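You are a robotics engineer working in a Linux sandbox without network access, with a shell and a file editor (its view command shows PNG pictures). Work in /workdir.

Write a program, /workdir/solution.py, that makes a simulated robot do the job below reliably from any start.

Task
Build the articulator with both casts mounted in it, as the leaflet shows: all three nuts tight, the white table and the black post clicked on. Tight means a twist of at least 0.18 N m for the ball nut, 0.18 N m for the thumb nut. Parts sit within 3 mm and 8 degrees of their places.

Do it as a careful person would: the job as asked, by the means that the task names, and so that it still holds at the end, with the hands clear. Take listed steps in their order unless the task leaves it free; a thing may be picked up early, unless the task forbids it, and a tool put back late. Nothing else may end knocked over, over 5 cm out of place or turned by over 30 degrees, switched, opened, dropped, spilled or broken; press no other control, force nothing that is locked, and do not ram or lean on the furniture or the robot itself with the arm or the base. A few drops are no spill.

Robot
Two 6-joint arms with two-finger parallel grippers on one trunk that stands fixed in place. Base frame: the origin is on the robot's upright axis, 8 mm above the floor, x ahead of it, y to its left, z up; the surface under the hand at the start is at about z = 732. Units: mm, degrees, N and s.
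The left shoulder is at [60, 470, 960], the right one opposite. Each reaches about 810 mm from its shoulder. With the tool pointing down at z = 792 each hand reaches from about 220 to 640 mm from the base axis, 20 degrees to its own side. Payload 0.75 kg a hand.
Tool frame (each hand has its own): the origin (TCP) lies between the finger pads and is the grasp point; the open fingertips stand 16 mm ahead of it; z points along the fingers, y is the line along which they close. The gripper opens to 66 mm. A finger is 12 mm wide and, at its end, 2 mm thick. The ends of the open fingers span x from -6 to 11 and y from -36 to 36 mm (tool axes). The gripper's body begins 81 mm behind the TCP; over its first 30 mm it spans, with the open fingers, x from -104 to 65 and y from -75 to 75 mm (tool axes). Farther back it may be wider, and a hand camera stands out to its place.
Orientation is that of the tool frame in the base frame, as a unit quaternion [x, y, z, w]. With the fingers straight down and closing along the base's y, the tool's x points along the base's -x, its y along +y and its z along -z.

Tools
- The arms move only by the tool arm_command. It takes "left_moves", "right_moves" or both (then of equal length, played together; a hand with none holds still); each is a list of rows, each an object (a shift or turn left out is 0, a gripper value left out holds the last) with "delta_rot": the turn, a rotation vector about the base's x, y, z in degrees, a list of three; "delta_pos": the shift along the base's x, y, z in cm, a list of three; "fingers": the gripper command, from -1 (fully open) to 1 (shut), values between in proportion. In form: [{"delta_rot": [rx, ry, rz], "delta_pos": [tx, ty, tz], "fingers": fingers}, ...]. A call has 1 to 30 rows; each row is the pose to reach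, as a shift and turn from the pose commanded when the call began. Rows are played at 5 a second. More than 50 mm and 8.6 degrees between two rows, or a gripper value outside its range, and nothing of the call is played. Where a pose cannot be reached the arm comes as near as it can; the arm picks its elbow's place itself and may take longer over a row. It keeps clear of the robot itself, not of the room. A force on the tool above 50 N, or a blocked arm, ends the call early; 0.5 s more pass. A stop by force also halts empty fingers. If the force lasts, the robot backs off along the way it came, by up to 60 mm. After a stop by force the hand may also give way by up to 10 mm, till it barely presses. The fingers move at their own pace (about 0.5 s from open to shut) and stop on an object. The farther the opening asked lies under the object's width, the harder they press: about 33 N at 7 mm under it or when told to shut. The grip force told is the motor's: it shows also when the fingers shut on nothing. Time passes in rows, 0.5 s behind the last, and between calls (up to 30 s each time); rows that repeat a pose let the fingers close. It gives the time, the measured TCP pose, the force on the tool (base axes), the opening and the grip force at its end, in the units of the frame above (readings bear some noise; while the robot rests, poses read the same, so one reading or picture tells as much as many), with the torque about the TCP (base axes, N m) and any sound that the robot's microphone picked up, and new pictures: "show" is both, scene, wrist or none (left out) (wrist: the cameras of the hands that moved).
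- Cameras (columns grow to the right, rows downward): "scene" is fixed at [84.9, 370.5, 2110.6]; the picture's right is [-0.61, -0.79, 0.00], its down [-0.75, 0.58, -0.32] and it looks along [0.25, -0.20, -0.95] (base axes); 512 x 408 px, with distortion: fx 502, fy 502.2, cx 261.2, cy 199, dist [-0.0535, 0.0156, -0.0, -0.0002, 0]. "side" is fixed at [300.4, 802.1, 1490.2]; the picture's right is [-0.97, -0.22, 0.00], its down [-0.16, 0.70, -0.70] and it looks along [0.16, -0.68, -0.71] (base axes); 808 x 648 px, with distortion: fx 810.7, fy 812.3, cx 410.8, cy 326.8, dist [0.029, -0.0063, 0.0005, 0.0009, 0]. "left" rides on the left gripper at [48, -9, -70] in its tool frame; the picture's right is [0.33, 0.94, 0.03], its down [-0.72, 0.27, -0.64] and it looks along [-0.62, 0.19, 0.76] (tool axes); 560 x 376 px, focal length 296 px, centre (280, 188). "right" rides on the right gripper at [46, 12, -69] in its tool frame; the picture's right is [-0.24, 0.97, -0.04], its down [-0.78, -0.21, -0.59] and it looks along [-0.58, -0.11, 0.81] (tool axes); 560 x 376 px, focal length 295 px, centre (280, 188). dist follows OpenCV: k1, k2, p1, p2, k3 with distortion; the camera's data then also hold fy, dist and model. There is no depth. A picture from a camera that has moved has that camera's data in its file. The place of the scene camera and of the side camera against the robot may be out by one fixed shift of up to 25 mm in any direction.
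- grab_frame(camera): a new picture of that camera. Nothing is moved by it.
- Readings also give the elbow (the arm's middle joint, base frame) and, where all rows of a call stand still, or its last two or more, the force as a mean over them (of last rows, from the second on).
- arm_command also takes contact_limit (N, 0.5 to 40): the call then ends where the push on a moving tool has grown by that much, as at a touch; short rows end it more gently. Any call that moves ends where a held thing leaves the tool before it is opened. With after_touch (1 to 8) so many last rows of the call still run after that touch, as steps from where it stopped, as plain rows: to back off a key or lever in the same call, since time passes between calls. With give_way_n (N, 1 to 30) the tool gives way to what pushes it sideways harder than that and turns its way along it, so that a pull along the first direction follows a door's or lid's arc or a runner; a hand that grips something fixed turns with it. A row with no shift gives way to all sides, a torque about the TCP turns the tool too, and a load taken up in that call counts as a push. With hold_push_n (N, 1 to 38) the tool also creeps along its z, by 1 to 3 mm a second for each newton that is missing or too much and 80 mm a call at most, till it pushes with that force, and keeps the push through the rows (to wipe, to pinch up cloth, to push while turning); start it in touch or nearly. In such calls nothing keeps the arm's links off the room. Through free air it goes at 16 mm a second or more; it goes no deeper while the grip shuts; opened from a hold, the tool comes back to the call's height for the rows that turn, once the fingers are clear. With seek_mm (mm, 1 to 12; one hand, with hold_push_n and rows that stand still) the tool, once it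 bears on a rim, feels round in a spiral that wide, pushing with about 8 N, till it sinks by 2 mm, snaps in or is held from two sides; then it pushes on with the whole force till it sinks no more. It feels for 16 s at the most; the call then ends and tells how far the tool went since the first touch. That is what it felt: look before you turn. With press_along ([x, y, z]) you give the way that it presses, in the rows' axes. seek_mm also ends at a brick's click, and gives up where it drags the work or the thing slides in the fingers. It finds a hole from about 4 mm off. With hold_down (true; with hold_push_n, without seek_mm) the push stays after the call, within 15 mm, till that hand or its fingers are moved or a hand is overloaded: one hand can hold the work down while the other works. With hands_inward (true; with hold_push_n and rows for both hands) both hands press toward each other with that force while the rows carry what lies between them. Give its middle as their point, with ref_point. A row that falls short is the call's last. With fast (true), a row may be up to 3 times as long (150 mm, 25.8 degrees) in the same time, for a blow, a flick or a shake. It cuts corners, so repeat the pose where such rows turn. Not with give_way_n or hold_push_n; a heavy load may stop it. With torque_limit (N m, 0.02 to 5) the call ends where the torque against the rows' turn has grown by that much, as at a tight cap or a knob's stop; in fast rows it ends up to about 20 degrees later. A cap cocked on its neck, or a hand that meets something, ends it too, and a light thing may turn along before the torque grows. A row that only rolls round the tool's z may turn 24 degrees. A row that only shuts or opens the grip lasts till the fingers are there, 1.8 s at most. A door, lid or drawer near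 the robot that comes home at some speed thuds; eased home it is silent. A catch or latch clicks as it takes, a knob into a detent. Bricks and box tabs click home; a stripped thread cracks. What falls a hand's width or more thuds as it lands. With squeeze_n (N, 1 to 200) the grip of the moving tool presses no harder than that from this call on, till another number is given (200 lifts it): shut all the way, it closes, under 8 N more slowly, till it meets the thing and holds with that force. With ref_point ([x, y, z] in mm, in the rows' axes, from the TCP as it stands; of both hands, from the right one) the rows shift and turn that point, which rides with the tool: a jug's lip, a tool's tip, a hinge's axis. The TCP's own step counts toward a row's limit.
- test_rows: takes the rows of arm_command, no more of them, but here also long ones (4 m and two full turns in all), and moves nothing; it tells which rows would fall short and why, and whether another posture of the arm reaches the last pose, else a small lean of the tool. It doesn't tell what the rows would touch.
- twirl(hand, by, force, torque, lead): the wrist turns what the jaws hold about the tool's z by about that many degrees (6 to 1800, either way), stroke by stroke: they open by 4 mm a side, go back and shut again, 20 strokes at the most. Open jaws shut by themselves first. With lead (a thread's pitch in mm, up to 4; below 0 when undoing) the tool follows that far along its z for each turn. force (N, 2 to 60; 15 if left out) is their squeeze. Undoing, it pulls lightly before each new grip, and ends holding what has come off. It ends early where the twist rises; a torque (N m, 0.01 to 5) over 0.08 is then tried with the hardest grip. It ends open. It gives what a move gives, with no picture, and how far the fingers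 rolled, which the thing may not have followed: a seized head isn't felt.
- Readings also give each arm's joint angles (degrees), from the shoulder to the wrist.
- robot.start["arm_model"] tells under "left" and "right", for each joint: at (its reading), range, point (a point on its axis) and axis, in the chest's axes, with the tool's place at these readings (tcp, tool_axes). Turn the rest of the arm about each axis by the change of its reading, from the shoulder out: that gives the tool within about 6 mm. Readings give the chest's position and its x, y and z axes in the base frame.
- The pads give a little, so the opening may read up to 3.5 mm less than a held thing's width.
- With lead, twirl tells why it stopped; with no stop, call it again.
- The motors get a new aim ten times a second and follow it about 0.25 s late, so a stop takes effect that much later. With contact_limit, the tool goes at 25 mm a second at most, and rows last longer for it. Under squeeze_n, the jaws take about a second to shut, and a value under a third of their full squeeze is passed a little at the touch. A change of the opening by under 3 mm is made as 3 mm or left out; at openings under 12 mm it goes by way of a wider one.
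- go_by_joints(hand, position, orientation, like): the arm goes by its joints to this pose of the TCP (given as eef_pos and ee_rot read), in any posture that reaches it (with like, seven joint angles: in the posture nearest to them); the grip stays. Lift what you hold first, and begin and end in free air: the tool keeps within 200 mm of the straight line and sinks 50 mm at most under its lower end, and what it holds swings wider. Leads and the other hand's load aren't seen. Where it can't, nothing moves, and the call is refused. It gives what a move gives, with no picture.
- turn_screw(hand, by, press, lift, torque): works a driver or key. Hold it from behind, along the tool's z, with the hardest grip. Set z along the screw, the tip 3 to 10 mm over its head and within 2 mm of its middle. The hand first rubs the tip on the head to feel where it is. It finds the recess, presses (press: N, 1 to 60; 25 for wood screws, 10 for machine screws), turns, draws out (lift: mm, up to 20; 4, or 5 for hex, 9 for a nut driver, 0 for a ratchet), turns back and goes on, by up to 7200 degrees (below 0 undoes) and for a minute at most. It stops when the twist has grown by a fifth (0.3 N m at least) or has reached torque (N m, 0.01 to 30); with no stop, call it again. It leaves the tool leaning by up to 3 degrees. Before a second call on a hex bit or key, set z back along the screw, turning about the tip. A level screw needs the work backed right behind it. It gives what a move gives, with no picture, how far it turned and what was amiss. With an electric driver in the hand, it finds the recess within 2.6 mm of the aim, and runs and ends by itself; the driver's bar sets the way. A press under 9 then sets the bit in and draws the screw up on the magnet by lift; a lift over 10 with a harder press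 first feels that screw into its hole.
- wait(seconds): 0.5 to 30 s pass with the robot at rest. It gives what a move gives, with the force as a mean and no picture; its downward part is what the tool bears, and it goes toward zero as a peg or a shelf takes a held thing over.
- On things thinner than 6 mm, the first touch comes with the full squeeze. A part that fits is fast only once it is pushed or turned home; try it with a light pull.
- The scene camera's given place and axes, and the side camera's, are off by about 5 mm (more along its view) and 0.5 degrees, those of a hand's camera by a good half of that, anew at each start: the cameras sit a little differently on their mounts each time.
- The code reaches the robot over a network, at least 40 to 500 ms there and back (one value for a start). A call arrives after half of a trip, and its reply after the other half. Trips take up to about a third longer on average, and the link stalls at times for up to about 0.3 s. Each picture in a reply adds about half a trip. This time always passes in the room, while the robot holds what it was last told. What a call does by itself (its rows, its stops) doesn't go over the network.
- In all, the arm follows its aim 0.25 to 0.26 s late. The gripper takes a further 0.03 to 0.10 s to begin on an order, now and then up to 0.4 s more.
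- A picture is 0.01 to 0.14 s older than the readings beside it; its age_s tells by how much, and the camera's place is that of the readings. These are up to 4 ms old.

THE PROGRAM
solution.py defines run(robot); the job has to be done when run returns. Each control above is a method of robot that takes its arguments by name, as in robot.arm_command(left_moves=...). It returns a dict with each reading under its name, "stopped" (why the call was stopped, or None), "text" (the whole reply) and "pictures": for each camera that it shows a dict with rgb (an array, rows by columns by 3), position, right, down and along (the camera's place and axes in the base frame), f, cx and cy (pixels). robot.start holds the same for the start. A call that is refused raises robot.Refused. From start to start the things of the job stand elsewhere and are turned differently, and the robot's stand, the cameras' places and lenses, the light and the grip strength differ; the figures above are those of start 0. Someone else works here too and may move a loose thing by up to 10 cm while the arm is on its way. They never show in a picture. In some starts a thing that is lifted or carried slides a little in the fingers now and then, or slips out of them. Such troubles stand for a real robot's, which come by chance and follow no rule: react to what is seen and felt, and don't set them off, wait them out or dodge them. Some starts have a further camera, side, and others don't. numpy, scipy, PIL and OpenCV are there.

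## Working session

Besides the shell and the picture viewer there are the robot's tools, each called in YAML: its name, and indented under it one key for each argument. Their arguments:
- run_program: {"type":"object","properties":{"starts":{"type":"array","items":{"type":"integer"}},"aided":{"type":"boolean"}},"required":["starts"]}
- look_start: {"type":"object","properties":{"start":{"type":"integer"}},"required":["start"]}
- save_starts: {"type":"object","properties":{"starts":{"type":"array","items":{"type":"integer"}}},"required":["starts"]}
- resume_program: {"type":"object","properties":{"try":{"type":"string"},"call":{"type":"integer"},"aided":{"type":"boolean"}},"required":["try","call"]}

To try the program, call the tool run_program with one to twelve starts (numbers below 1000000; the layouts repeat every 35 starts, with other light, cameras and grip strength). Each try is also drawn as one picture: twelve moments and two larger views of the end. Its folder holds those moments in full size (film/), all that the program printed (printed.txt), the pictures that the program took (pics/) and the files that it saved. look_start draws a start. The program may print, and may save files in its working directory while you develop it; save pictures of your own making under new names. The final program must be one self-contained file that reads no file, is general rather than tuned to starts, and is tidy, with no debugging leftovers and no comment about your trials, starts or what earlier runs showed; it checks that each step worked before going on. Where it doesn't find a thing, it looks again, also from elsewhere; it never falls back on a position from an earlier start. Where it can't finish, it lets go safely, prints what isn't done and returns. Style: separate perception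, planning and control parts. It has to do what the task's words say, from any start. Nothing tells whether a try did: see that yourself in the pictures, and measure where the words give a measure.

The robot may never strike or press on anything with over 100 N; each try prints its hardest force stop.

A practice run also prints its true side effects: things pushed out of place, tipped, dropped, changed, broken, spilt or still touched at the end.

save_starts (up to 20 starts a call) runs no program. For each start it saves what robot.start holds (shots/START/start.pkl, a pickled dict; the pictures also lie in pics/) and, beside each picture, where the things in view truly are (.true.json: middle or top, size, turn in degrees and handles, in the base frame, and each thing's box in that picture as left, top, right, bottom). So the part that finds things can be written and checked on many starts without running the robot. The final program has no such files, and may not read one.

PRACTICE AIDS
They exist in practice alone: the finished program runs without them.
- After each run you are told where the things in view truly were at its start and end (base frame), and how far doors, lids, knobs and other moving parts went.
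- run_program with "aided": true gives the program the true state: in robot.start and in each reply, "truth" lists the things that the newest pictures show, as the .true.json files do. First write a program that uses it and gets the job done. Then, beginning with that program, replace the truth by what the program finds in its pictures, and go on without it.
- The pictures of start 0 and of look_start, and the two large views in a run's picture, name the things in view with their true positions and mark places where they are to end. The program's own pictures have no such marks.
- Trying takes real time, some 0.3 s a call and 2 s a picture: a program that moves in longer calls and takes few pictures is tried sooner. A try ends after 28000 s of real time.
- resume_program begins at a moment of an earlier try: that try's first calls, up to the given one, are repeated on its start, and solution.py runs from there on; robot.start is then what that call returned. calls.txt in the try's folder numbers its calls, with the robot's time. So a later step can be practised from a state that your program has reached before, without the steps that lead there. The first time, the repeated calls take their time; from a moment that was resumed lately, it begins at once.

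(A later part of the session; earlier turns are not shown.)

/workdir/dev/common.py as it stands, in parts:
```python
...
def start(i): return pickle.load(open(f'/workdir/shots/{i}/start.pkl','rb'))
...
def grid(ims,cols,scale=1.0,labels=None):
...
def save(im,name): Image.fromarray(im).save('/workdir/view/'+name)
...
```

View /workdir/view/a.png

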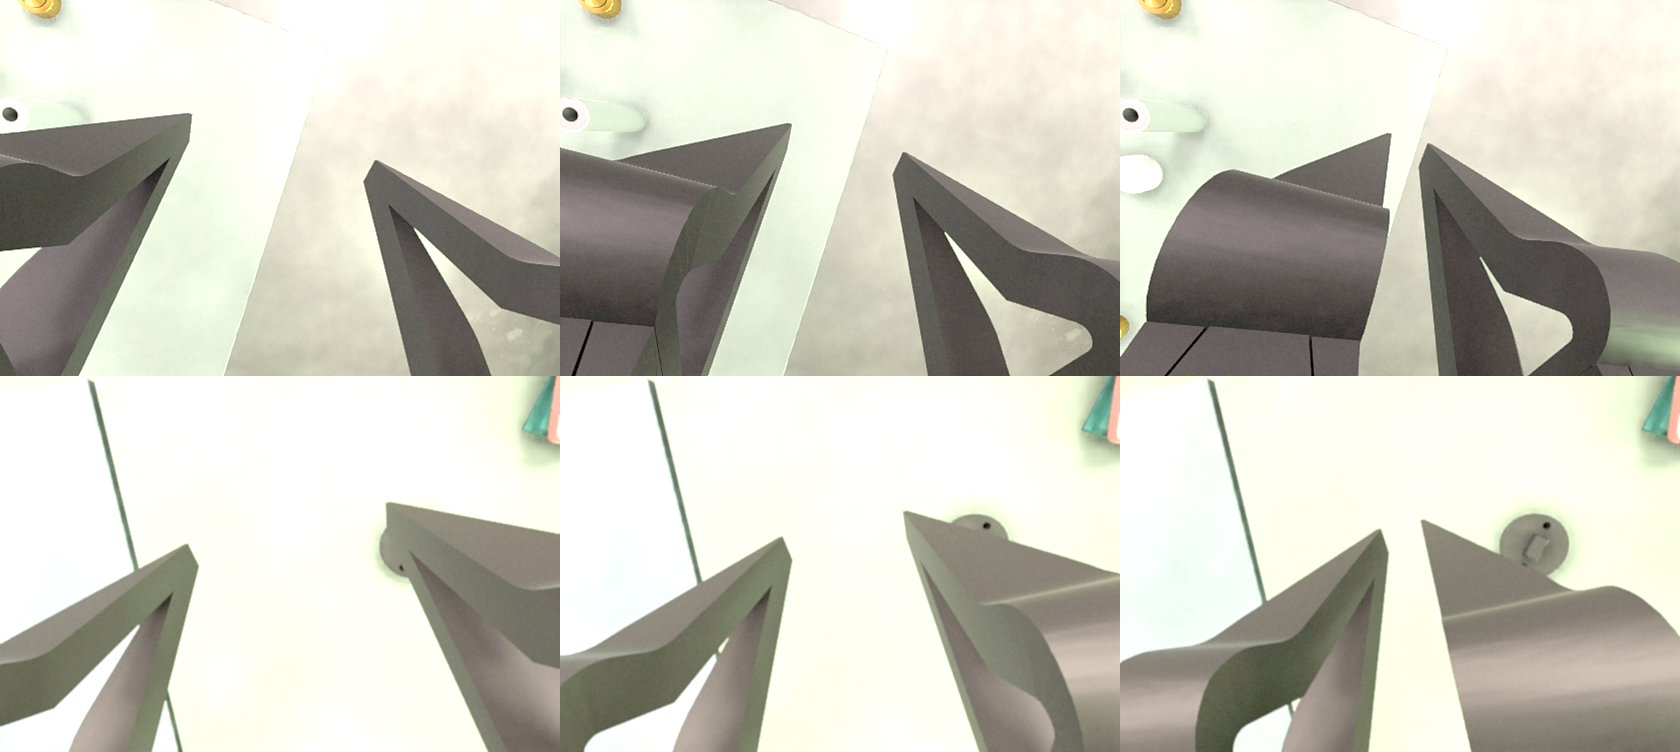

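```bash
mkdir -p /workdir/src && cd /workdir/src && cat > 0_head.py <<'E'
"""Builds the dental articulator with a two-armed robot.

Geometry    rigid motions, the arms' kinematics and the shapes of the parts and the gripper
Perception  finds the parts in the hand cameras' pictures and calibrates the arms on them
Planning    picks the place to build at, and a hand and a grasp for each part
Control     moves the soft arms precisely, and grips, sets down, presses and tightens
Job         the leaflet's steps, each one checked before the next begins

Lengths are in mm, forces in N; joint angles, yaws and leans are in degrees, twists in radians.
"""
from dataclasses import dataclass
from itertools import product

import cv2
import numpy as np
from scipy.linalg import block_diag
from scipy.spatial import ConvexHull
from scipy.spatial.transform import Rotation

E
cat > 1_geometry.py <<'E'

# ======================================================================================
# Geometry
# ======================================================================================

UP = np.array([0.0, 0.0, 1.0])


def rot_x(angle):
    c, s = np.cos(np.radians(angle)), np.sin(np.radians(angle))
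    return np.array([[1, 0, 0], [0, c, -s], [0, s, c]])


def rot_y(angle):
    c, s = np.cos(np.radians(angle)), np.sin(np.radians(angle))
    return np.array([[c, 0, s], [0, 1, 0], [-s, 0, c]])


def rot_z(angle):
    c, s = np.cos(np.radians(angle)), np.sin(np.radians(angle))
    return np.array([[c, -s, 0], [s, c, 0], [0, 0, 1]])


def pose(rotation=None, position=(0, 0, 0)):
    result = np.eye(4)
    if rotation is not None:
        result[:3, :3] = rotation
    result[:3, 3] = position
    return result


def shift(x=0.0, y=0.0, z=0.0):
    return pose(None, (x, y, z))


def invert(place):
    return pose(place[:3, :3].T, -place[:3, 3] @ place[:3, :3])


def carry(place, points):
    return points @ place[:3, :3].T + place[:3, 3]


def from_twist(twist):
    return pose(cv2.Rodrigues(np.array(twist[3:], float))[0], twist[:3])


def to_twist(place):
    return np.concatenate([place[:3, 3], Rotation.from_matrix(place[:3, :3]).as_rotvec()])


def adjoint(place):
    """Turns a small motion given in the axes of `place` into the same motion in its parent's."""
    x, y, z = place[:3, 3]
    result = np.zeros((6, 6))
    result[:3, :3] = result[3:, 3:] = place[:3, :3]
    result[:3, 3:] = np.array([[0, -z, y], [z, 0, -x], [-y, x, 0]]) @ place[:3, :3]
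    return result


def spread(lengths, angles):
    """Standard deviations of a twist, from millimetres and degrees."""
    return np.concatenate([np.ones(3) * lengths, np.ones(3) * np.radians(angles)])


def unit(vectors):
    return vectors / np.maximum(np.linalg.norm(vectors, axis=-1, keepdims=True), 1e-9)


def heading(vector):
    return np.degrees(np.arctan2(vector[1], vector[0]))


def wrap(angle, period=360.0):
    return (angle + period / 2) % period - period / 2


def angle_between(a, b):
    return np.degrees(np.arccos(np.clip(unit(a) @ unit(b), -1, 1)))


# ---- Arm kinematics: waist, shoulder, elbow, forearm roll, wrist pitch, tool roll ----

SHOULDER = {"left": np.array([60.0, 470.0, 960.0]), "right": np.array([60.0, -470.0, 960.0])}
UPPER_ARM = np.array([59.55, 0.0, 300.0])
FOREARM = 300.0
WRIST_TO_TOOL = 199.8


def chain(side, joints):
    """The tool's pose, and a point on each joint's axis with that axis."""
    waist = rot_z(joints[0])
    fore = waist @ rot_y(joints[1] + joints[2])
    rolled = fore @ rot_z(joints[3])
    tool = rolled @ rot_y(joints[4]) @ rot_z(joints[5])
    shoulder = SHOULDER[side]
    elbow = shoulder + waist @ rot_y(joints[1]) @ UPPER_ARM
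    wrist = elbow + FOREARM * fore[:, 2]
    points = np.array([shoulder, shoulder, elbow, wrist, wrist, wrist])
    axes = np.array([UP, waist[:, 1], waist[:, 1], fore[:, 2], rolled[:, 1], tool[:, 2]])
    return pose(tool, wrist + WRIST_TO_TOOL * tool[:, 2]), points, axes


def forward(side, joints):
    return chain(side, joints)[0]


def inverse(side, tool):
    """The joint angles that give a tool pose with the elbow up, or None beyond the arm's length."""
    wrist = tool[:3, 3] - WRIST_TO_TOOL * tool[:3, 2] - SHOULDER[side]
    span, upper = np.linalg.norm(wrist), np.linalg.norm(UPPER_ARM)
    if not 50 < span < upper + FOREARM:
        return None
    kink = np.degrees(np.arctan2(UPPER_ARM[0], UPPER_ARM[2]))
    rise = np.arccos((upper ** 2 + span ** 2 - FOREARM ** 2) / (2 * upper * span))
    waist = heading(wrist)
    shoulder = np.degrees(np.arctan2(np.hypot(*wrist[:2]), wrist[2]) - rise) - kink
    elbow = np.degrees(np.arccos((span ** 2 - upper ** 2 - FOREARM ** 2) / (2 * upper * FOREARM))) + kink
    rest = (rot_z(waist) @ rot_y(shoulder + elbow)).T @ tool[:3, :3]
    pitch = np.degrees(np.arccos(np.clip(rest[2, 2], -1, 1)))
    return np.array([waist, shoulder, elbow, heading(rest[:, 2]), pitch, heading((-rest[2, 0], rest[2, 1]))])


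def pointing_down(yaw, lean=0.0):
    """A tool that closes level, its camera on the side away from `yaw` and its fingers leaning toward it."""
    return rot_z(yaw) @ rot_y(180 - lean)


# ---- Shapes ----

class Solid:
    """A convex body. `outline` and `crease` tell how well its contour and its inner edges show."""

    def __init__(self, *layers, outline=1.0, crease=0.0):
        self.corners = np.vstack(layers)
        self.outline, self.crease = outline, crease
        self.hull = ConvexHull(self.corners)
        self.planes = np.unique(self.hull.equations.round(5), axis=0)
        self.centre = (self.corners.min(0) + self.corners.max(0)) / 2
        self.radius = np.linalg.norm(self.corners - self.centre, axis=1).max()

    def edges(self):
        """Both ends of each edge and the normals of the two faces that meet there."""
        face, corner = np.nonzero(self.hull.neighbors > np.arange(len(self.hull.neighbors))[:, None])
        first, second = self.hull.equations[face, :3], self.hull.equations[self.hull.neighbors[face, corner], :3]
        ends = [self.corners[self.hull.simplices[face, (corner + k) % 3]] for k in (1, 2)]
        bent = np.sum(first * second, axis=1) < 0.9999
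        return ends[0][bent], ends[1][bent], first[bent], second[bent]

    def distance(self, points):
        """How far the points lie outside the body at least; negative inside it."""
        return (points @ self.planes[:, :3].T + self.planes[:, 3]).max(axis=1)

    def hides(self, points, eye):
        rays = eye - points
        along = np.clip(np.sum((self.centre - points) * rays, axis=1) / np.sum(rays * rays, axis=1), 0, 1)
        hidden = np.linalg.norm(points + along[:, None] * rays - self.centre, axis=1) < self.radius
        if hidden.any():
            height = points[hidden] @ self.planes[:, :3].T + self.planes[:, 3] + 0.05
            slope = rays[hidden] @ self.planes[:, :3].T + 1e-9
            crossing = -height / slope
            hidden[hidden] = (np.where(slope < 0, crossing, 0).max(axis=1)
                              < np.where(slope > 0, crossing, 1).min(axis=1))
        return hidden


class Mark:
    """A closed line that shows on a level face, such as the rim of a hole."""

    def __init__(self, corners, crease=1.0, facing=UP):
        self.corners, self.facing = corners, facing
        self.outline, self.crease = 0.0, crease

    def edges(self):
        normals = np.tile(self.facing, (len(self.corners), 1))
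        return self.corners, np.roll(self.corners, 1, axis=0), normals, normals


class Shape:
    """Convex bodies and marks, with sample points along all their edges."""

    STEP = 2.0

    def __init__(self, pieces):
        self.solids = [piece for piece in pieces if isinstance(piece, Solid)]
        self.corners = np.vstack([solid.corners for solid in self.solids])
        self.centre = (self.corners.min(0) + self.corners.max(0)) / 2
        self.radius = np.linalg.norm(self.corners - self.centre, axis=1).max()
        self.height = self.corners[:, 2].max()
        samples = [np.concatenate(column) for column in zip(*map(self.sample, pieces))]
        self.points, self.steps, self.first, self.second, self.outline, self.crease = samples

    def sample(self, piece):
        starts, ends, first, second = piece.edges()
        counts = np.ceil(np.linalg.norm(ends - starts, axis=1) / self.STEP).astype(int)
        edge = np.repeat(np.arange(len(counts)), counts)
        steps = ((ends - starts) / counts[:, None])[edge]
        points = starts[edge] + steps * (np.arange(len(edge)) - (np.cumsum(counts) - counts)[edge] + 0.5)[:, None]
        sharp = (np.sum(first * second, axis=1) < 0.75) | isinstance(piece, Mark)
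        bare = np.ones(len(points), bool)
        for other in self.solids:
            if other is not piece and isinstance(piece, Solid):
                bare &= other.distance(points) > 0.02
        columns = points, steps, first[edge], second[edge], np.full(len(edge), piece.outline), piece.crease * sharp[edge]
        return [column[bare] for column in columns]

    def weights_from(self, eye):
        """How well each edge sample shows from a point, but for what stands before it."""
        rays = eye - self.points
        first, second = np.sum(rays * self.first, axis=1) > 0, np.sum(rays * self.second, axis=1) > 0
        return np.where(first != second, self.outline, self.crease * first)


def ring(radius, z, x=0.0, y=0.0, count=24):
    angles = np.linspace(0, 2 * np.pi, count, endpoint=False)
    radius = radius * (1 + (np.pi / count) ** 2 / 3)
    return np.column_stack([x + radius * np.cos(angles), y + radius * np.sin(angles), np.full(count, z)])


def drum(radius, bottom, top, x=0.0, y=0.0, count=24, **looks):
    return Solid(ring(radius, bottom, x, y, count), ring(radius, top, x, y, count), **looks)


def oblong(half, near, far, z, corner=0.0):
    """A rectangle from -half to half in x and from near to far in y, with rounded corners."""
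    points = []
    for k, (x, y) in enumerate([(half - corner, far - corner), (corner - half, far - corner),
                                (corner - half, near + corner), (half - corner, near + corner)]):
        angles = np.radians(90 * k + np.linspace(0, 90, 5 if corner else 1))
        points += [(x + corner * np.cos(a), y + corner * np.sin(a), z) for a in angles]
    return np.array(points)


def slab(half, near, far, bottom, top, corner=0.0, **looks):
    return Solid(oblong(half, near, far, bottom, corner), oblong(half, near, far, top, corner), **looks)


def mirrored(half_outline, z, size=1.0):
    """A level outline from its half at positive x."""
    half = size * np.array(half_outline, float)
    return np.column_stack([np.vstack([half, half[::-1] * (-1, 1)]), np.full(2 * len(half), z)])

E
cat > 2_shapes.py <<'E'

# Each part's axes are those it has in the finished articulator: z up, x along the cross bar, the nose
# toward -y. Its origin lies under its middle. The kit's common size factor is measured at run time.

def frame_shape(rod_x=52.0, rod_y=53.0, rod_radius=3.1, rod_top=99.0, bar=(66.0, 14.5, 13.0, 8.0),
                stem=(21.0, -71.0, 10.0, 10.0), disc=29.0, peg=(17.5, 2.3, 15.0), stud=(-54.0, 2.5, 16.0)):
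    pieces = [slab(bar[0], rod_y - bar[1], rod_y + bar[1], 0, bar[2], bar[3], crease=0.15),
              slab(stem[0], stem[1], rod_y, 0, stem[2], stem[3], crease=0.15),
              drum(disc, 0, stem[2], count=48, crease=0.15),
              drum(stud[1], stem[2], stud[2], 0, stud[0], count=10, outline=0.4)]
    for side in (-1, 1):
        pieces += [drum(rod_radius, bar[2], rod_top, side * rod_x, rod_y, count=12, outline=0.4),
                   drum(peg[1], stem[2], peg[2], side * peg[0], count=10, outline=0.4)]
    return pieces


def column_shape(radius=9.2, height=66.0, bore=3.9):
    return [drum(radius, 0, height, outline=0.25), Mark(ring(radius, height)), Mark(ring(bore, height), 3.0)]


def cross_bar_shape(half=63.0, width=10.0, height=9.5, corner=7.0, hole_x=52.0, hole=4.0):
    return [slab(half, -width, width, 0, height, corner, outline=0.3), Mark(oblong(half, -width, width, height, corner)),
            Mark(ring(hole, height, -hole_x), 1.5), Mark(ring(hole, height, hole_x), 1.5)]


def ball_nut_shape(radius=12.0, height=11.0, cone=(9.0, 4.0, 16.0), ball=(5.0, 21.0)):
    belts = [ring(ball[0] * np.cos(a), ball[1] + ball[0] * np.sin(a), count=14) for a in np.radians(range(-50, 81, 26))]
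    return [drum(radius, 0, height, crease=0.3), Solid(*belts, outline=0.5),
            Solid(ring(cone[0], height), ring(cone[1], cone[2]), outline=0.2), Mark(ring(cone[0], height), 0.2)]


def key_shape(base, key):
    return Solid(oblong(key[0] + 1.5, -key[1] - 1.5, key[1] + 1.5, base), oblong(key[0], -key[1], key[1], base + key[2]),
                 outline=0.5, crease=0.2)


def black_plate_shape(radius=25.0, height=9.5, key=(8.5, 4.5, 5.5), hole_x=17.5, hole=3.0):
    return [drum(radius, 0, height, count=40, crease=0.4), key_shape(height, key),
            Mark(ring(hole, height, -hole_x), 3.0), Mark(ring(hole, height, hole_x), 3.0)]


def red_plate_shape(radius=25.0, height=9.5, screw=(3.0, 27.0), peg=(17.0, 2.4, 14.0)):
    return [drum(radius, 0, height, count=40, crease=0.4), drum(screw[0], height, screw[1], count=12),
            drum(peg[1], height, peg[2], 0, -peg[0], 10, outline=2.0), drum(peg[1], height, peg[2], 0, peg[0], 10, outline=2.0),
            Mark(ring(peg[1], height, 0, -peg[0], 10)), Mark(ring(peg[1], height, 0, peg[0], 10))]


def teeth_shape(arch, gum, crown):
    line = mirrored(arch, 0)
    return [Solid(*[ring(radius, z, x, y, 8) for x, y, _ in pair for radius, z in ((4.5, gum), (3.5, crown))], outline=0.2)
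            for pair in zip(line, line[1:])]


def yellow_cast_shape(edge=((31.0, 21.0), (30.5, 12.0), (28.0, 1.0), (23.0, -11.0), (16.0, -19.0), (6.0, -24.0)),
                      foot=22.5, body=(14.0, 25.0), arch=((23.0, 17.0), (20.0, 2.0), (14.0, -10.0), (5.0, -15.0)), top=36.0):
    return [Solid(ring(foot, 0), mirrored(edge, body[0], 0.95), outline=0.4),
            Solid(mirrored(edge, body[0]), mirrored(edge, body[1]), crease=0.2), *teeth_shape(arch, body[1], top)]


def blue_cast_shape(edge=((31.0, 21.0), (30.5, 12.0), (28.0, 1.0), (23.0, -11.0), (16.0, -19.0), (6.0, -24.0)),
                    head=(22.5, 37.0), body=(11.0, 22.0), inset=0.95, key=(8.5, 4.5, 5.5),
                    arch=((23.0, 17.0), (20.0, 2.0), (14.0, -10.0), (5.0, -15.0))):
    return [Solid(ring(head[0], head[1], count=32), mirrored(edge, body[1], inset)), key_shape(head[1], key),
            Mark(ring(head[0], head[1], count=32), 0.3), Mark(mirrored(edge, body[1], inset), 0.7),
            Solid(mirrored(edge, body[0]), mirrored(edge, body[1]), outline=0.6), *teeth_shape(arch, body[0], 0)]


def wax_shape(edge=((28.0, 20.5), (29.5, 17.0), (26.5, 3.0), (23.0, -5.0), (19.0, -12.0), (5.5, -21.5)), height=9.0, inset=0.92):
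    return [Solid(mirrored(edge, 0), mirrored(edge, height), crease=0.2), Mark(mirrored(edge, height, inset), 0.15)]


def upper_arm_shape(bar=(65.0, 12.0, 0.5, 13.0, 8.0), hinge=(52.0, 53.0, 8.5, 14.0), stem=(12.5, -66.0, 9.0, 8.0),
                    peg_y=17.0, hole=3.2, pin_y=-54.0, stud=(2.5, 19.0)):
    pieces = [slab(bar[0], hinge[1] - bar[1], hinge[1] + bar[1], bar[2], bar[3], bar[4], crease=0.2),
              slab(stem[0], stem[1], hinge[1], 0, stem[2], stem[3], crease=0.2),
              drum(stud[0], bar[3], stud[1], 0, hinge[1], 10, outline=0.4)]
    pieces += [Mark(ring(hinge[2], hinge[3], side * hinge[0], hinge[1])) for side in (-1, 1)]
    return pieces + [Mark(ring(hole, stem[2], 0, y, 16), 0.7) for y in (-peg_y, 0, peg_y, pin_y)]


def table_shape(radius=14.0, height=14.0):
    return [drum(radius, 0, height, outline=0.4), Mark(ring(radius, height))]


def thumb_nut_shape(radius=12.0, height=14.0, bore=3.0):
    return [drum(radius, 0, height, crease=0.6), Mark(ring(bore, height), 2.0)]


def post_shape(radius=6.8, shoulder=27.0, tip=4.5, height=30.0):
    return [Solid(ring(radius, 0), ring(radius, shoulder), ring(tip, height)), Mark(ring(3.0, 0), 0.3, -UP)]


def pin_shape(shaft=2.7, radius=6.8, neck=95.0, height=110.0):
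    return [drum(shaft, 0, neck, count=12, outline=0.5), drum(radius, neck, height, outline=0.7), Mark(ring(radius, height))]


def finger_shape(tip=(-2.0, 9.0, 16.0, 0.5), root=(-13.0, 24.0, 16.0)):
    """The end of the finger at positive y, with its pad at y = 0."""
    end = [(x, y, tip[2]) for x in tip[:2] for y in (0, tip[3])]
    back = [(x, y, -20.0) for x in root[:2] for y in (0, root[2])]
    return [Solid(np.array(end), np.array(back))]

E
cat > 3_fit.py <<'E'

# ======================================================================================
# Perception
# ======================================================================================

class View:
    """One picture of a hand camera, prepared for finding edges."""

    def __init__(self, picture):
        self.image = cv2.GaussianBlur(np.asarray(picture["rgb"], np.float32), (0, 0), 0.6)
        self.focal = picture["f"]
        self.centre = np.array([picture["cx"], picture["cy"]]) - 0.5
        self.size = np.array(self.image.shape[1::-1])
        tones = np.log(cv2.GaussianBlur(self.image, (0, 0), 0.7) + 25)
        across, down = (cv2.Sobel(tones, -1, *order, scale=0.125) for order in ((1, 0), (0, 1)))
        xx, xy, yy = (cv2.transform(a * b, np.ones((1, 3))) for a, b in ((across, across), (across, down), (down, down)))
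        self.grain = cv2.merge([xx - yy, 2 * xy]) / (xx + yy + 0.05 ** 2)[..., None]
        self.soft_grain = cv2.GaussianBlur(self.grain, (0, 0), 1.6)

    def project(self, points):
        return self.focal * points[..., :2] / np.maximum(points[..., 2:], 1.0) + self.centre

    def contains(self, pixels, margin=3):
        return np.all((pixels > margin) & (pixels < self.size - 1 - margin), axis=-1)

    @staticmethod
    def read(layer, pixels):
        return cv2.remap(layer, pixels.astype(np.float32), None, cv2.INTER_LINEAR, borderMode=cv2.BORDER_REPLICATE)


def hidden(points, screens):
    """Which points (camera axes) lie behind one of the screens, each a shape with its place in those axes."""
    result = np.zeros(len(points), bool)
    for shape, place in screens:
        back = np.linalg.inv(place)
        local = carry(back, points)
        for solid in shape.solids:
            result |= solid.hides(local, back[:3, 3])
    return result


class Contour:
    """The edge samples of a shape that show in a view, and how they move when the shape does."""

    def __init__(self, view, shape, place, scale, screens=()):
        sized = place @ np.diag([scale, scale, scale, 1.0])
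        weights = shape.weights_from(invert(place)[:3, 3] / scale)
        index = np.flatnonzero(weights)
        points = carry(sized, shape.points[index])
        bare = ~hidden(points, [(shape, sized)])
        index, points = index[bare], points[bare]
        worth = weights[index] * np.linalg.norm(shape.steps[index], axis=1)
        shown = (points[:, 2] > 20) & view.contains(view.project(points))
        shown[shown] = ~hidden(points[shown], screens)
        self.share = worth[shown].sum() / max(worth.sum(), 1e-9)
        self.view, self.index, self.kinds = view, index[shown], weights[index[shown]]
        self.points, self.steps = scale * shape.points[self.index], scale * shape.steps[self.index]
        self.move_to(place)

    def move_to(self, place):
        seen = carry(place, self.points)
        self.pixels = self.view.project(seen)
        lens = np.zeros((len(seen), 2, 3))
        lens[:, 0, 0] = lens[:, 1, 1] = 1
        lens[:, :, 2] = -seen[:, :2] / seen[:, 2:]
        by_shift = (self.view.focal / seen[:, 2])[:, None, None] * lens @ place[:3, :3]
        self.motion = np.concatenate([by_shift, np.cross(self.points[:, None], by_shift)], axis=2)
        steps = np.einsum("nij,nj->ni", by_shift, self.steps)
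        self.weights = self.kinds * np.linalg.norm(steps, axis=1)
        self.tangents = unit(steps)
        self.normals = self.tangents[:, ::-1] * (1, -1)

    def search(self, covariance, random):
        """The likely twist that lays the contour best on the picture's edges, and its score."""
        pick = np.searchsorted(np.cumsum(self.weights), (np.arange(110) + 0.5) / 110 * self.weights.sum())
        x, y = self.normals[pick].T
        wanted = (np.column_stack([x * x - y * y, 2 * x * y]).ravel() / len(pick)).astype(np.float32)
        root = np.linalg.cholesky(covariance + 1e-10 * np.eye(6))
        ways, reach, axes = np.linalg.svd(self.motion[pick].reshape(-1, 6) @ root, full_matrices=False)
        ways, reach = (ways * reach).T, reach / np.sqrt(len(pick))
        count = int(np.clip(3 * np.prod(np.maximum(1, 1.6 * reach)), 30, 5000))
        tries = random.uniform(-2.7, 2.7, (count, 6)) * np.minimum(1, reach)
        tries[0] = 0
        for layer, keep, step in ((self.view.soft_grain, 12, 1.2), (self.view.grain, 5, 0.6), (self.view.grain, 1, 0.0)):
            pixels = self.pixels[pick] + (tries @ ways).reshape(len(tries), -1, 2)
            scores = self.view.read(layer, pixels).reshape(len(tries), -1) @ wanted - 0.004 * np.sum(tries ** 2, axis=1)
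            best = tries[np.argsort(-scores)[:keep]]
            jitter = random.normal(size=(40, len(best), 6)) * np.minimum(step / (reach + 1e-9), reach)
            tries = np.vstack([best, *(best + jitter)])
        return root @ axes.T @ best[0], scores.max()

    def measure(self, window):
        """The distance from each sample to the nearest clear edge across it, and how clear that edge is."""
        offsets = np.arange(-5.0, 5.01, 0.5)
        line = self.pixels[:, None] + offsets[:, None] * self.normals[:, None]
        colours = sum(self.view.read(self.view.image, line + k * self.tangents[:, None]) for k in (-1, 0, 1)) / 3
        slopes = np.linalg.norm(colours[:, 3:] - colours[:, :-3], axis=2) / 1.5
        middle, offsets = slopes[:, 1:-1], offsets[1:-4] + 0.75
        contrast = middle / (colours.mean(axis=(1, 2))[:, None] + 25)
        peaks = (middle >= slopes[:, :-2]) & (middle > slopes[:, 2:])
        rows = np.arange(len(line))
        best = np.argmax(peaks * contrast / (contrast + 0.1) * np.exp(-0.5 * (offsets / window) ** 2), axis=1)
        before, top, after = slopes[rows, best], slopes[rows, best + 1], slopes[rows, best + 2]
        gaps = offsets[best] + 0.25 * np.clip((after - before) / np.maximum(2 * top - before - after, 1e-6), -1, 1)
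        contrast = contrast[rows, best] * peaks[rows, best]
        return gaps, contrast ** 2 / (contrast ** 2 + 0.04 ** 2)


@dataclass
class Fit:
    """A shape's place in a camera's axes, as one picture shows it."""

    place: np.ndarray
    information: np.ndarray
    pull: np.ndarray
    quality: float
    share: float


def fit_shape(view, shape, place, covariance, scale, screens, random):
    """Lays a shape's edges on the picture's, starting from a place that is known to within `covariance`."""
    contour = Contour(view, shape, place, scale, screens)
    if contour.weights.sum() < 15:
        return None
    twist = contour.search(covariance, random)[0]
    found = place @ from_twist(twist)
    if np.abs(contour.motion @ twist).max() > 3:
        contour = Contour(view, shape, found, scale, screens)
        if contour.weights.sum() < 15:
            return None
    prior = np.linalg.inv(covariance + 1e-10 * np.eye(6))
    for window in (2.0, 1.4, 1.0, 0.8):
        contour.move_to(found)
        gaps, clear = contour.measure(window + 0.4)
        agree = clear / (1 + (gaps / window) ** 2) ** 2
        slopes = np.einsum("ni,nij->nj", contour.normals, contour.motion)
        weighted = slopes.T * contour.weights * agree * 0.5
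        information, pull = weighted @ slopes, weighted @ gaps
        twist = to_twist(invert(place) @ found)
        found = found @ from_twist(np.linalg.solve(information + prior, pull - prior @ twist))
    return Fit(found, information, pull + information @ twist, np.average(agree, weights=contour.weights), contour.share)

E
cat > ../build.sh <<'E'
#!/bin/bash
cd /workdir && cat src/[0-9]*.py > dev/sol.py && python -c "import ast;ast.parse(open('dev/sol.py').read())"
E
chmod +x ../build.sh && ../build.sh && cd ../dev && cat > fing.py <<'E'
from common import *
import sol
from sol import *
import kin
L=pickle.load(open('/workdir/runs/008_start21/log.pkl','rb'))
def campose(p): 
    R=np.array([p['right'],p['down'],p['along']]).T; U,_,Vt=np.linalg.svd(R); return pose(U@Vt,p['position'])
obs=[]
for h in('left','right'):
    for e in L[h]:
        if 'fing' in e: obs.append((h,21,e['fing']))
ims=[]
for h,s,o in [obs[i] for i in(5,1,3,11,7,9)]:
    p=o['pictures'][h]; v=View(p); X=invert(kin.read(o,h))@campose(p)
    im=(255*np.clip(p['rgb']/160.,0,1)**.6).astype(np.uint8)
    for sg in(1,-1):
        sh=Shape([Solid(q.corners*(1,sg,1)) for q in finger_shape()])
        c=v.project(carry(invert(X)@shift(y=sg*o[h+'_gripper_width']/2),sh.points))
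        for u in c: cv2.circle(im,tuple(np.round(u).astype(int).tolist()),1,(255,0,0),-1)
    ims.append(im)
print({k:p[k] for k in p if k!='rgb'})
save(grid(ims,3),'a.png')
E
rm -f ../view/a.png; python fing.py
```

```text
{'position': array([ 410. , -482.6,  991.3]), 'right': array([ 0.21,  0.97, -0.14]), 'down': array([ 0.97, -0.18,  0.18]), 'along': array([ 0.15, -0.18, -0.97]), 'f': 299.3, 'cx': 280.0, 'cy': 188.0, 'age_s': 0.094}
```

View /workdir/view/a.png

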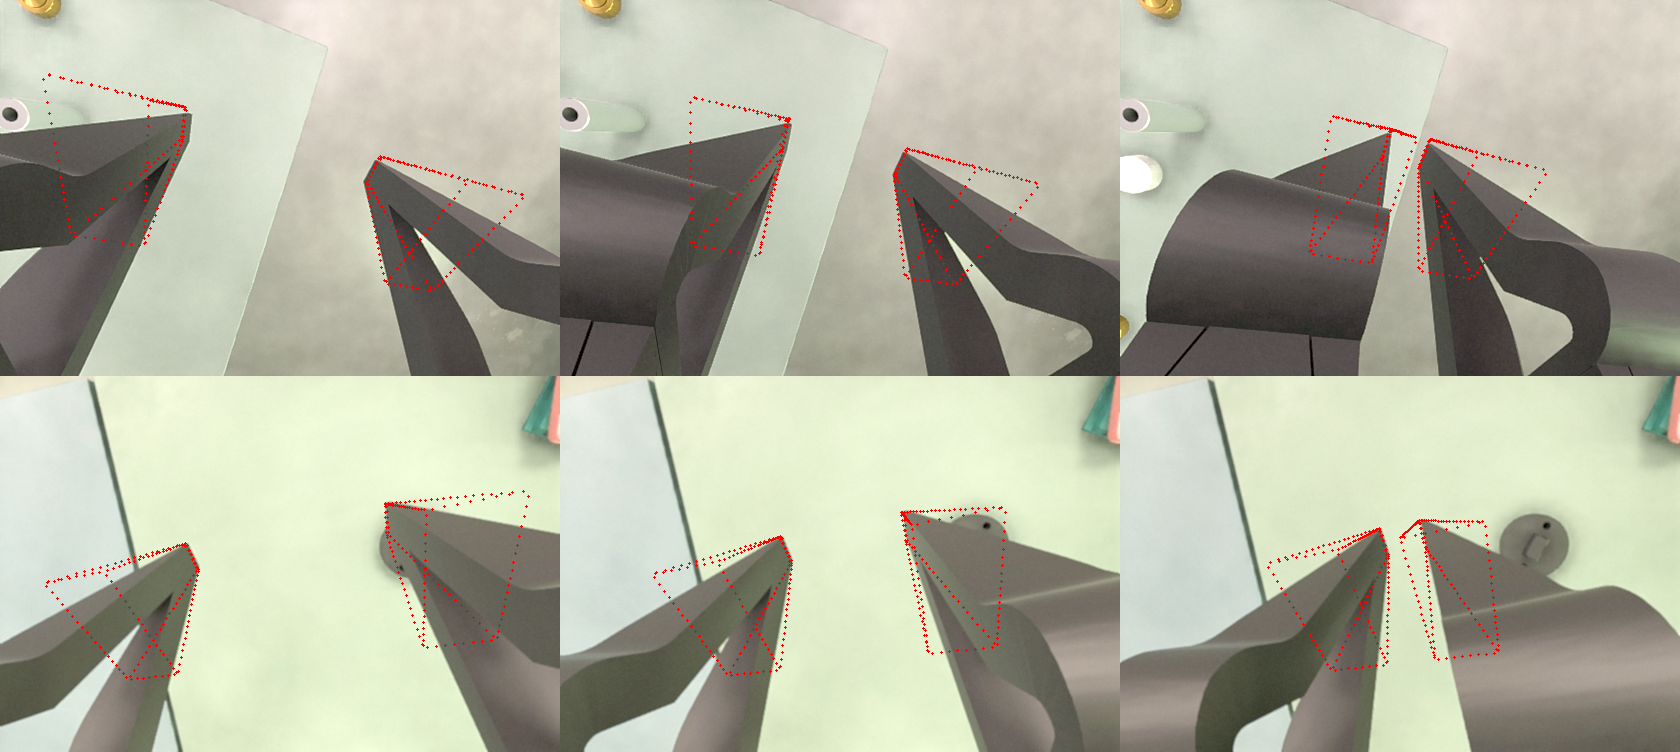

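```bash
cd /workdir/src && cat > 4_belief.py <<'E'

class Belief:
    """A Kalman filter over the kit's size and a tree of frames: arms, cameras, bench and parts."""

    def __init__(self):
        self.scale = 1.0
        self.covariance = np.array([[0.025 ** 2]])
        self.links = []

    def enrol(self, link, deviations):
        first = len(self.covariance)
        self.covariance = block_diag(self.covariance, np.diag(np.square(deviations)))
        self.links.append(link)
        return slice(first, len(self.covariance))

    def loosen(self, link, deviations):
        self.covariance[link.span, link.span] += np.diag(np.square(deviations))

    def restart(self, link, parent, local, deviations):
        link.parent, link.local = parent, local
        self.covariance[link.span] = 0
        self.covariance[:, link.span] = 0
        self.loosen(link, deviations)

    def relation(self, base, link):
        """The place of one frame in another, and how its twist depends on the unknowns."""
        slopes = np.zeros((6, len(self.covariance)))
        place = link.place(slopes, 1)
        return invert(base.place(slopes, -1)) @ place, adjoint(invert(place)) @ slopes

    def appearance(self, camera, link):
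        """Like relation, for a picture, in which a bigger part looks like a nearer one."""
        place, slopes = self.relation(camera, link)
        slopes[:3, 0] = -place[:3, 3] @ place[:3, :3]
        return place, slopes

    def doubt(self, slopes):
        return slopes @ self.covariance @ slopes.T

    def hand_over(self, link, parent):
        """From now on the frame moves with another parent."""
        link.local, slopes = self.relation(parent, link)
        link.parent = parent
        change = np.eye(len(self.covariance))
        change[link.span] = slopes
        self.covariance = change @ self.covariance @ change.T

    def correct(self, slopes, information, pull):
        """Takes in a measurement, given as its information matrix and that matrix times its residual."""
        shared = self.covariance @ slopes.T
        gain = shared @ np.linalg.inv(np.eye(len(slopes)) + information @ slopes @ shared)
        self.covariance = self.covariance - gain @ information @ shared.T
        self.covariance = (self.covariance + self.covariance.T) / 2
        change = gain @ pull
        self.scale *= 1 + change[0]
        for link in self.links:
            link.nudge(change[link.span])

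    def assume(self, base, link, twist, deviations):
        """Takes in that a frame lies a twist away from where it is believed to lie in another."""
        information = np.diag(1 / np.square(deviations))
        self.correct(self.relation(base, link)[1], information, information @ twist)


class Link:
    """A frame with an uncertain place in its parent's."""

    def __init__(self, belief, parent, local, deviations):
        self.parent, self.local = parent, local
        self.span = belief.enrol(self, deviations)

    def place(self, slopes=None, sign=1):
        """The place in the base frame. Adds to `slopes` how it moves with the unknowns."""
        place = self.local if self.parent is None else self.parent.place(slopes, sign) @ self.local
        if slopes is not None:
            slopes[:, self.span] += sign * adjoint(place)
        return place

    def nudge(self, change):
        self.local = self.local @ from_twist(change)


class ArmLink:
    """A tool frame behind joints that read wrong by an offset, and by some play in the way they last turned."""

    OFFSET = (0.7, 0.7, 0.7, 2.0, 2.0, 2.0)
    PLAY = (0.05, 0.05, 0.05, 0.12, 0.12, 0.12)

    def __init__(self, belief, side):
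        self.side = side
        self.joints, self.ways, self.errors = np.zeros(6), np.zeros(6), np.zeros(12)
        self.span = belief.enrol(self, self.OFFSET + self.PLAY)

    @property
    def misreading(self):
        return self.errors[:6] + self.errors[6:] * self.ways

    def place(self, slopes=None, sign=1):
        place, points, axes = chain(self.side, self.joints + self.misreading)
        if slopes is not None:
            screws = np.radians(np.hstack([np.cross(points, axes), axes]).T)
            slopes[:, self.span] += sign * np.hstack([screws, screws * self.ways])
        return place

    def nudge(self, change):
        self.errors = self.errors + change

E
python - <<'E'
import re
s=open('1_geometry.py').read()
s=s.replace("def hides(self, points, eye):","def hides(self, points, eye, margin):").replace("axis=1) < self.radius\n        if hidden","axis=1) < self.radius + margin\n        if hidden").replace("self.planes[:, 3] + 0.05","self.planes[:, 3] - margin")
open('1_geometry.py','w').write(s)
s=open('3_fit.py').read()
s=s.replace("each a shape with its place in those axes","each a shape, its place and a margin").replace("for shape, place in screens","for shape, place, margin in screens").replace("back[:3, 3])","back[:3, 3], margin)").replace("[(shape, sized)]","[(shape, sized, -0.05)]")
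open('3_fit.py','w').write(s)
s=open('2_shapes.py').read()
s=s[:s.index("def finger_shape")]+'''def finger_shape(side=1, tip=(-2.0, 9.0, 16.0, 0.3), root=(-13.0, 21.0, -8.0, 18.0, 15.0), knuckle=(17.0, -36.0, 10.0, 27.0)):
    """The finger on one side of y, with its pad at y = 0."""
    end = [(x, y, tip[2]) for x in tip[:2] for y in (0, tip[3])]
    back = [(root[0], 0, -16), (root[1], 0, -16), (root[2], root[4], -16), (root[3], root[4], -16)]
    heel = [(x, y, z) for x, z in ((-30, -50), (-30, -80), (15, -80), (15, -45)) for y in (0, 25)]
    bulge = [(x, y, z) for x, z, _ in ring(knuckle[2], 0, *knuckle[:2], 12) for y in (0, knuckle[3] - 0.3 * abs(z + 42))]
    flip = np.array([1.0, side, 1.0])
    return [Solid(end * flip, back * flip), Solid(back * flip, heel * flip, outline=0), Solid(back * flip, bulge * flip, outline=0)]

'''
open('2_shapes.py','w').write(s)
E
../build.sh; cd ../dev && cat > mfit.py <<'E'
# helpers for fitting shape dimensions
from common import *
import sol,kin,inspect,re
from sol import *
from scipy.spatial import cKDTree
def campose(p):
    R=np.array([p['right'],p['down'],p['along']]).T; U,_,Vt=np.linalg.svd(R); return pose(U@Vt,p['position'])
class Model:
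    def __init__(s,fn,**fixed):
        s.fn,s.fixed=fn,fixed
        s.d={k:np.array(v.default,float) for k,v in inspect.signature(fn).parameters.items() if k not in fixed}
        s.x=np.concatenate([v.ravel() for v in s.d.values()]); s.x0=s.x.copy(); s.build()
    def kw(s,x):
        o={};i=0
        for k,v in s.d.items(): o[k]=x[i:i+v.size].reshape(v.shape) if v.shape else float(x[i]); i+=v.size
        return o
    def build(s):
        pcs=s.fn(**s.kw(s.x),**s.fixed); s.shape=sh=Shape(pcs); C=np.vstack([p.corners for p in pcs]); off=0; rec=[]
        for p in pcs:
            a,b,_,_=p.edges(); t=cKDTree(p.corners); ia=t.query(a)[1]+off; ib=t.query(b)[1]+off; off+=len(p.corners)
            n=np.ceil(np.linalg.norm(b-a,axis=1)/Shape.STEP).astype(int)
            r=np.array([(i,j,(k+.5)/m) for i,j,m in zip(ia,ib,n) for k in range(m)])
            P=C[r[:,0].astype(int)]*(1-r[:,2:])+C[r[:,1].astype(int)]*r[:,2:]
            q=sh.sample(p)[0]
            if len(q): rec.append(r[cKDTree(P).query(q)[1]])
        r=np.vstack(rec); D=np.zeros((len(r),3,len(s.x)))
        for k in range(len(s.x)):
            x=s.x.copy(); x[k]+=1e-3; d=(np.vstack([p.corners for p in s.fn(**s.kw(x),**s.fixed)])-C)/1e-3
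            D[:,:,k]=d[r[:,0].astype(int)]*(1-r[:,2:])+d[r[:,1].astype(int)]*r[:,2:]
        s.D=D; s.unit=1/np.maximum(np.linalg.norm(D,axis=1).max(0),.5)
    def text(s,x=None,nd=1):
        f=lambda v:'('+', '.join(f(u) for u in v)+')' if np.ndim(v) else str(round(float(v),nd if abs(v)>1.5 else 2))
        return [f'{k}={f(v)}' for k,v in s.kw(s.x if x is None else x).items()]
    def write(s):
        p='/workdir/src/2_shapes.py'; t=open(p).read(); n=s.fn.__name__
        args=[f'{k}={v}' for k,v in s.fixed.items()]+s.text(); lines=[f'def {n}(']
        for a in args:
            if len(lines[-1])+len(a)>116: lines[-1]=lines[-1].rstrip(); lines.append(' '*(len(n)+5))
            lines[-1]+=a+', '
        open(p,'w').write(re.sub(r'def '+n+r'\(.*?\):\n','\n'.join(lines)[:-2]+'):\n',t,count=1,flags=re.S))
def rows(c,m,win):
    g,cl=c.measure(win+.4); w=c.weights*cl/(1+(g/win)**2)**2*.5
    J=np.einsum('ni,nij->nj',c.normals,c.motion)
    return g,w,J,np.einsum('ni,nik->nk',J[:,:3],m.D[c.index])
def overlay(rgb,pts,size=None,gam=.7,pad=8):
    im=(255*(rgb/255.)**gam).astype(np.uint8); k=1; o=np.zeros(2)
    if size:
        lo,hi=pts.min(0),pts.max(0); k=size/((hi-lo).max()+2*pad); o=size/2-k*(lo+hi)/2
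        im=cv2.warpAffine(im,np.array([[k,0,o[0]],[0,k,o[1]]]),(size,size),flags=cv2.INTER_CUBIC)
    u=np.round(pts*k+o).astype(int); u=u[(u>=0).all(1)&(u<np.array(im.shape[1::-1])-1).all(1)]
    im=np.ascontiguousarray(im); im[u[:,1],u[:,0]]=(255,0,255)
    if size: im[u[:,1],u[:,0]+1]=(255,0,255); im[u[:,1]+1,u[:,0]]=(0,255,0)
    return im
E
cat > fing.py <<'E'
from mfit import *
L=pickle.load(open('/workdir/runs/008_start21/log.pkl','rb'))
obs=[(h,21,e['fing']) for h in L for e in L[h] if 'fing' in e and e['fing'][h+'_gripper_width']>5]
del L
obs+=[(h,i,start(i)) for i in range(35) for h in('left','right')]
M={s:Model(finger_shape,side=s) for s in(1,-1)}
O=[];cams={}
for h,i,o in obs:
    p=o['pictures'][h]; cams.setdefault((h,i),[len(cams),invert(kin.read(o,h))@campose(p),np.zeros(6)])
    O.append((cams[h,i],View(p),o[h+'_gripper_width'],p['rgb']))
n=len(M[1].x); N=n+6*len(cams); sd=spread([2.5,2.5,3.5],.3); rnd=np.random.default_rng(0)
for it,win in enumerate((6,6,5,4,3,2,2,1.5,1,1,.8,.8)):
    A=np.zeros((N,N));b=np.zeros(N);q=[]
    for cam,v,wd,_ in (O[:10] if it<4 else O):
        X=cam[1]@from_twist(cam[2]); sl=np.r_[:n,n+6*cam[0]:n+6*cam[0]+6]
        if it in(4,6):
            sh=Shape([Solid(p.corners+(0,s*wd/2,0),outline=p.outline) for s in M for p in M[s].shape.solids]); Ad=adjoint(cam[1])
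            f=fit_shape(v,sh,invert(cam[1]),Ad@np.diag(sd**2)@Ad.T,1,[],rnd); X=invert(f.place); cam[2]=to_twist(invert(cam[1])@X)
        for s in M:
            T=invert(X)@shift(y=s*wd/2); c=Contour(v,M[s].shape,T,1); g,w,J,D=rows(c,M[s],win)
            F=np.hstack([D,-J@adjoint(invert(T))]); A[np.ix_(sl,sl)]+=F.T*w@F; b[sl]+=F.T*w@g; q.append(2*w.sum()/c.weights.sum())
    pr=np.r_[np.full(n,1/5.**2),np.tile(1/sd**2,len(cams))]; cur=np.r_[M[1].x-M[1].x0,np.concatenate([c[2] for c in cams.values()])]
    d=np.linalg.solve(A+np.diag(pr),b-pr*cur)
    for m in M.values(): m.x+=d[:n]; m.x[3]=max(m.x[3],.1); m.build()
    for c in cams.values(): c[2]=c[2]+d[n+6*c[0]:][:6]
    print(win,np.mean(q).round(2),np.mean(q[:20]).round(2),M[1].text()[:2])
E=np.array([c[2] for c in cams.values()])*[1,1,1,57.3,57.3,57.3]; print(E[:2],E.mean(0),E.std(0))
M[1].write()
ims=[]
for k in(4,1,3,9,6,8):
    cam,v,wd,rgb=O[k]; X=cam[1]@from_twist(cam[2])
    ims.append(overlay(rgb,np.vstack([v.project(carry(invert(X)@shift(y=s*wd/2),M[s].shape.points)) for s in M]),gam=.5))
save(grid(ims,3),'a.png')
E
rm -f ../view/a.png; time python fing.py
```

```text
6 0.44 0.44 ['tip=(-1.7, 7.2, 17.7, 2.4)', 'root=(-10.1, 21.4, -8.0, 17.2, 14.1)']
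6 0.64 0.64 ['tip=(-1.8, 7.3, 18.0, 1.5)', 'root=(-8.3, 20.9, -8.0, 15.4, 17.1)']
5 0.76 0.76 ['tip=(-2.0, 7.4, 18.9, 1.12)', 'root=(-8.1, 20.5, -8.0, 14.4, 18.5)']
4 0.77 0.77 ['tip=(-2.1, 7.4, 19.5, 0.93)', 'root=(-8.2, 20.2, -8.0, 14.0, 18.6)']
3 0.89 0.82 ['tip=(-1.9, 8.0, 17.2, 1.06)', 'root=(-7.5, 19.4, -8.0, 14.4, 15.0)']
2 0.87 0.65 ['tip=(-1.9, 8.1, 17.5, 1.07)', 'root=(-7.5, 19.6, -8.0, 15.8, 12.1)']
2 0.86 0.7 ['tip=(-1.9, 8.1, 17.1, 1.03)', 'root=(-7.4, 19.4, -8.0, 16.2, 10.9)']
1.5 0.84 0.54 ['tip=(-1.9, 8.1, 17.5, 1.04)', 'root=(-7.5, 19.3, -8.0, 16.7, 10.0)']
1 0.77 0.46 ['tip=(-1.8, 8.2, 17.3, 0.95)', 'root=(-7.5, 19.2, -8.0, 16.9, 9.7)']
1 0.76 0.47 ['tip=(-1.8, 8.3, 17.3, 0.86)', 'root=(-7.5, 19.1, -8.0, 16.9, 9.6)']
0.8 0.71 0.42 ['tip=(-1.7, 8.4, 17.2, 0.67)', 'root=(-7.5, 19.1, -8.0, 16.9, 9.8)']
0.8 0.7 0.42 ['tip=(-1.6, 8.5, 17.1, 0.38)', 'root=(-7.5, 19.0, -8.0, 16.8, 10.1)']
[[ 1.34  0.15 -4.62  0.26 -0.89 -0.54]
 [-1.93  1.12  0.41  0.36  0.85  0.77]] [0.32 0.38 0.51 0.2  0.07 0.03] [2.61 1.51 3.39 0.21 0.62 0.53]
real	0m4.306s
user	0m5.482s
sys	0m0.875s
```

View /workdir/view/a.png

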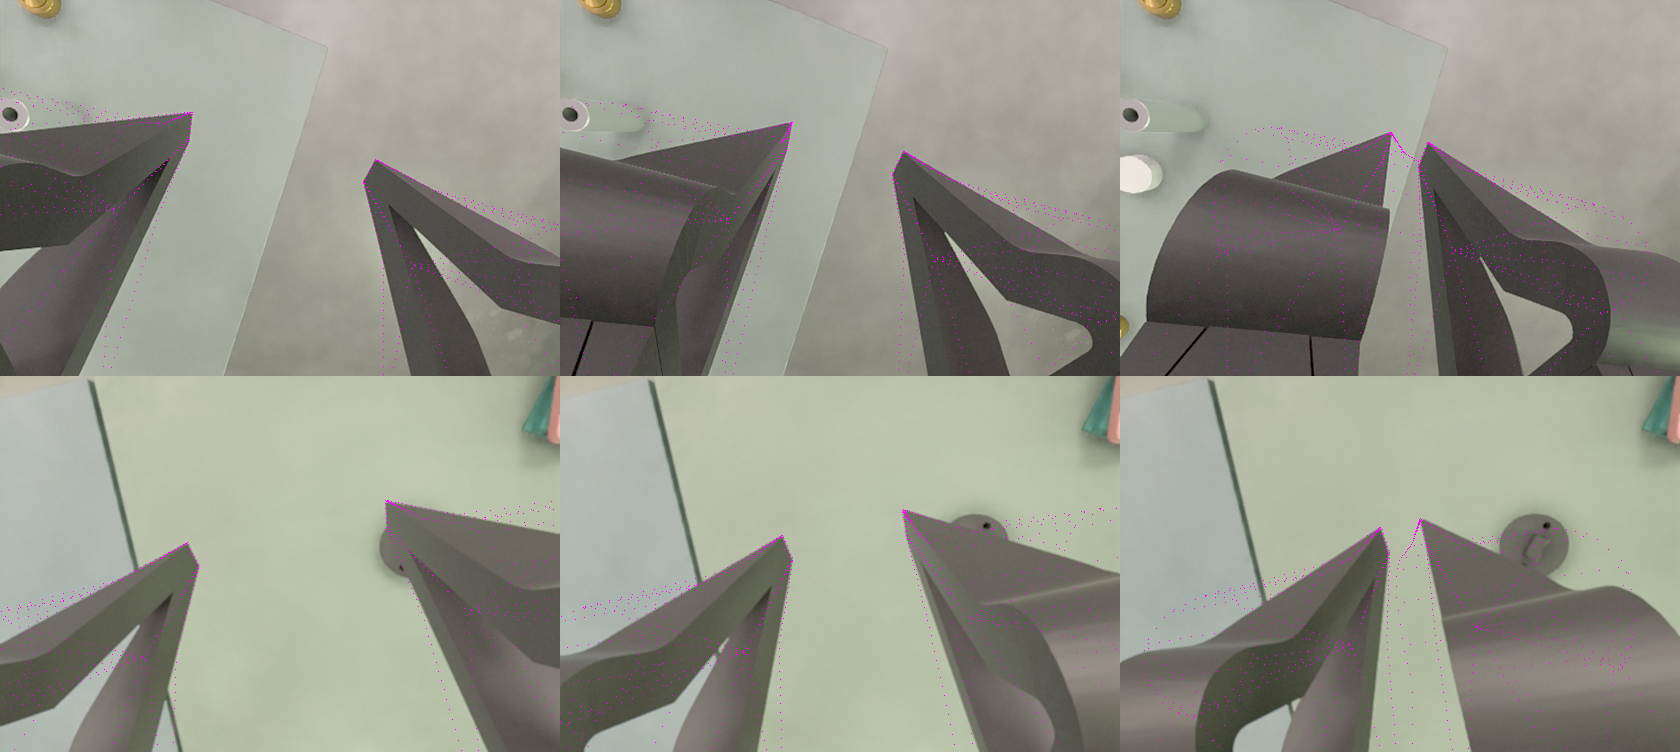

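```bash
cd /workdir/src && python - <<'E'
s=open('2_shapes.py').read()
s=s[:s.index("def finger_shape")]+'''def finger_shape(side=1, tip=(-2.0, 9.0, 16.0, 0.3), root=(-9.0, 12.0, -9.0, 12.0, 18.0), pad=(0.0, 0.5),
                 knuckle=(11.0, -33.0, 10.0, 30.0)):
    """The finger on one side of y, with its pad at y = 0."""
    end = [(x, pad[0] + y, tip[2]) for x in tip[:2] for y in (0, tip[3])]
    back = [(root[0], pad[1], -16), (root[1], pad[1], -16), (root[2], root[4], -16), (root[3], root[4], -16)]
    heel = [(x, y, z) for x, z in ((-22, -45), (-28, -80), (12, -80), (12, -45)) for y in (2, 25)]
    bulge = [(x, y, z) for x, z, _ in ring(knuckle[2], 0, *knuckle[:2], 12) for y in (1, knuckle[3] - 0.4 * abs(z + 42))]
    flip = np.array([1.0, side, 1.0])
    return [Solid(end * flip, back * flip), Solid(back * flip, heel * flip, outline=0), Solid(bulge * flip, outline=0)]

'''
open('2_shapes.py','w').write(s)
E
../build.sh; cd ../dev; sed -i 's/^    print(win/    if it%3==2: print(win/; s/text()\[:2\]/text()[:3]/' fing.py; rm -f ../view/a.png; python fing.py
```

```text
5 0.87 0.87 ['tip=(-1.9, 7.9, 17.8, 1.9)', 'root=(-13.5, 10.6, -9.0, 14.8, 16.0)', 'pad=(0.06, 3.1)']
2 0.97 0.94 ['tip=(-1.8, 8.2, 17.0, 1.6)', 'root=(-13.2, 11.3, -9.0, 14.9, 16.0)', 'pad=(0.12, 3.2)']
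1 0.95 0.9 ['tip=(-1.8, 8.2, 17.0, 1.6)', 'root=(-13.2, 11.7, -9.0, 14.9, 16.0)', 'pad=(0.1, 3.2)']
0.8 0.93 0.87 ['tip=(-1.8, 8.2, 17.0, 1.6)', 'root=(-13.2, 11.8, -9.0, 14.9, 16.0)', 'pad=(0.1, 3.2)']
[[-0.47  0.05 -4.93  0.25 -0.04  0.04]
 [-0.38  0.55  0.02  0.1   0.09  0.37]] [0.39 0.04 0.04 0.01 0.04 0.03] [2.12 1.64 3.37 0.17 0.15 0.24]
```

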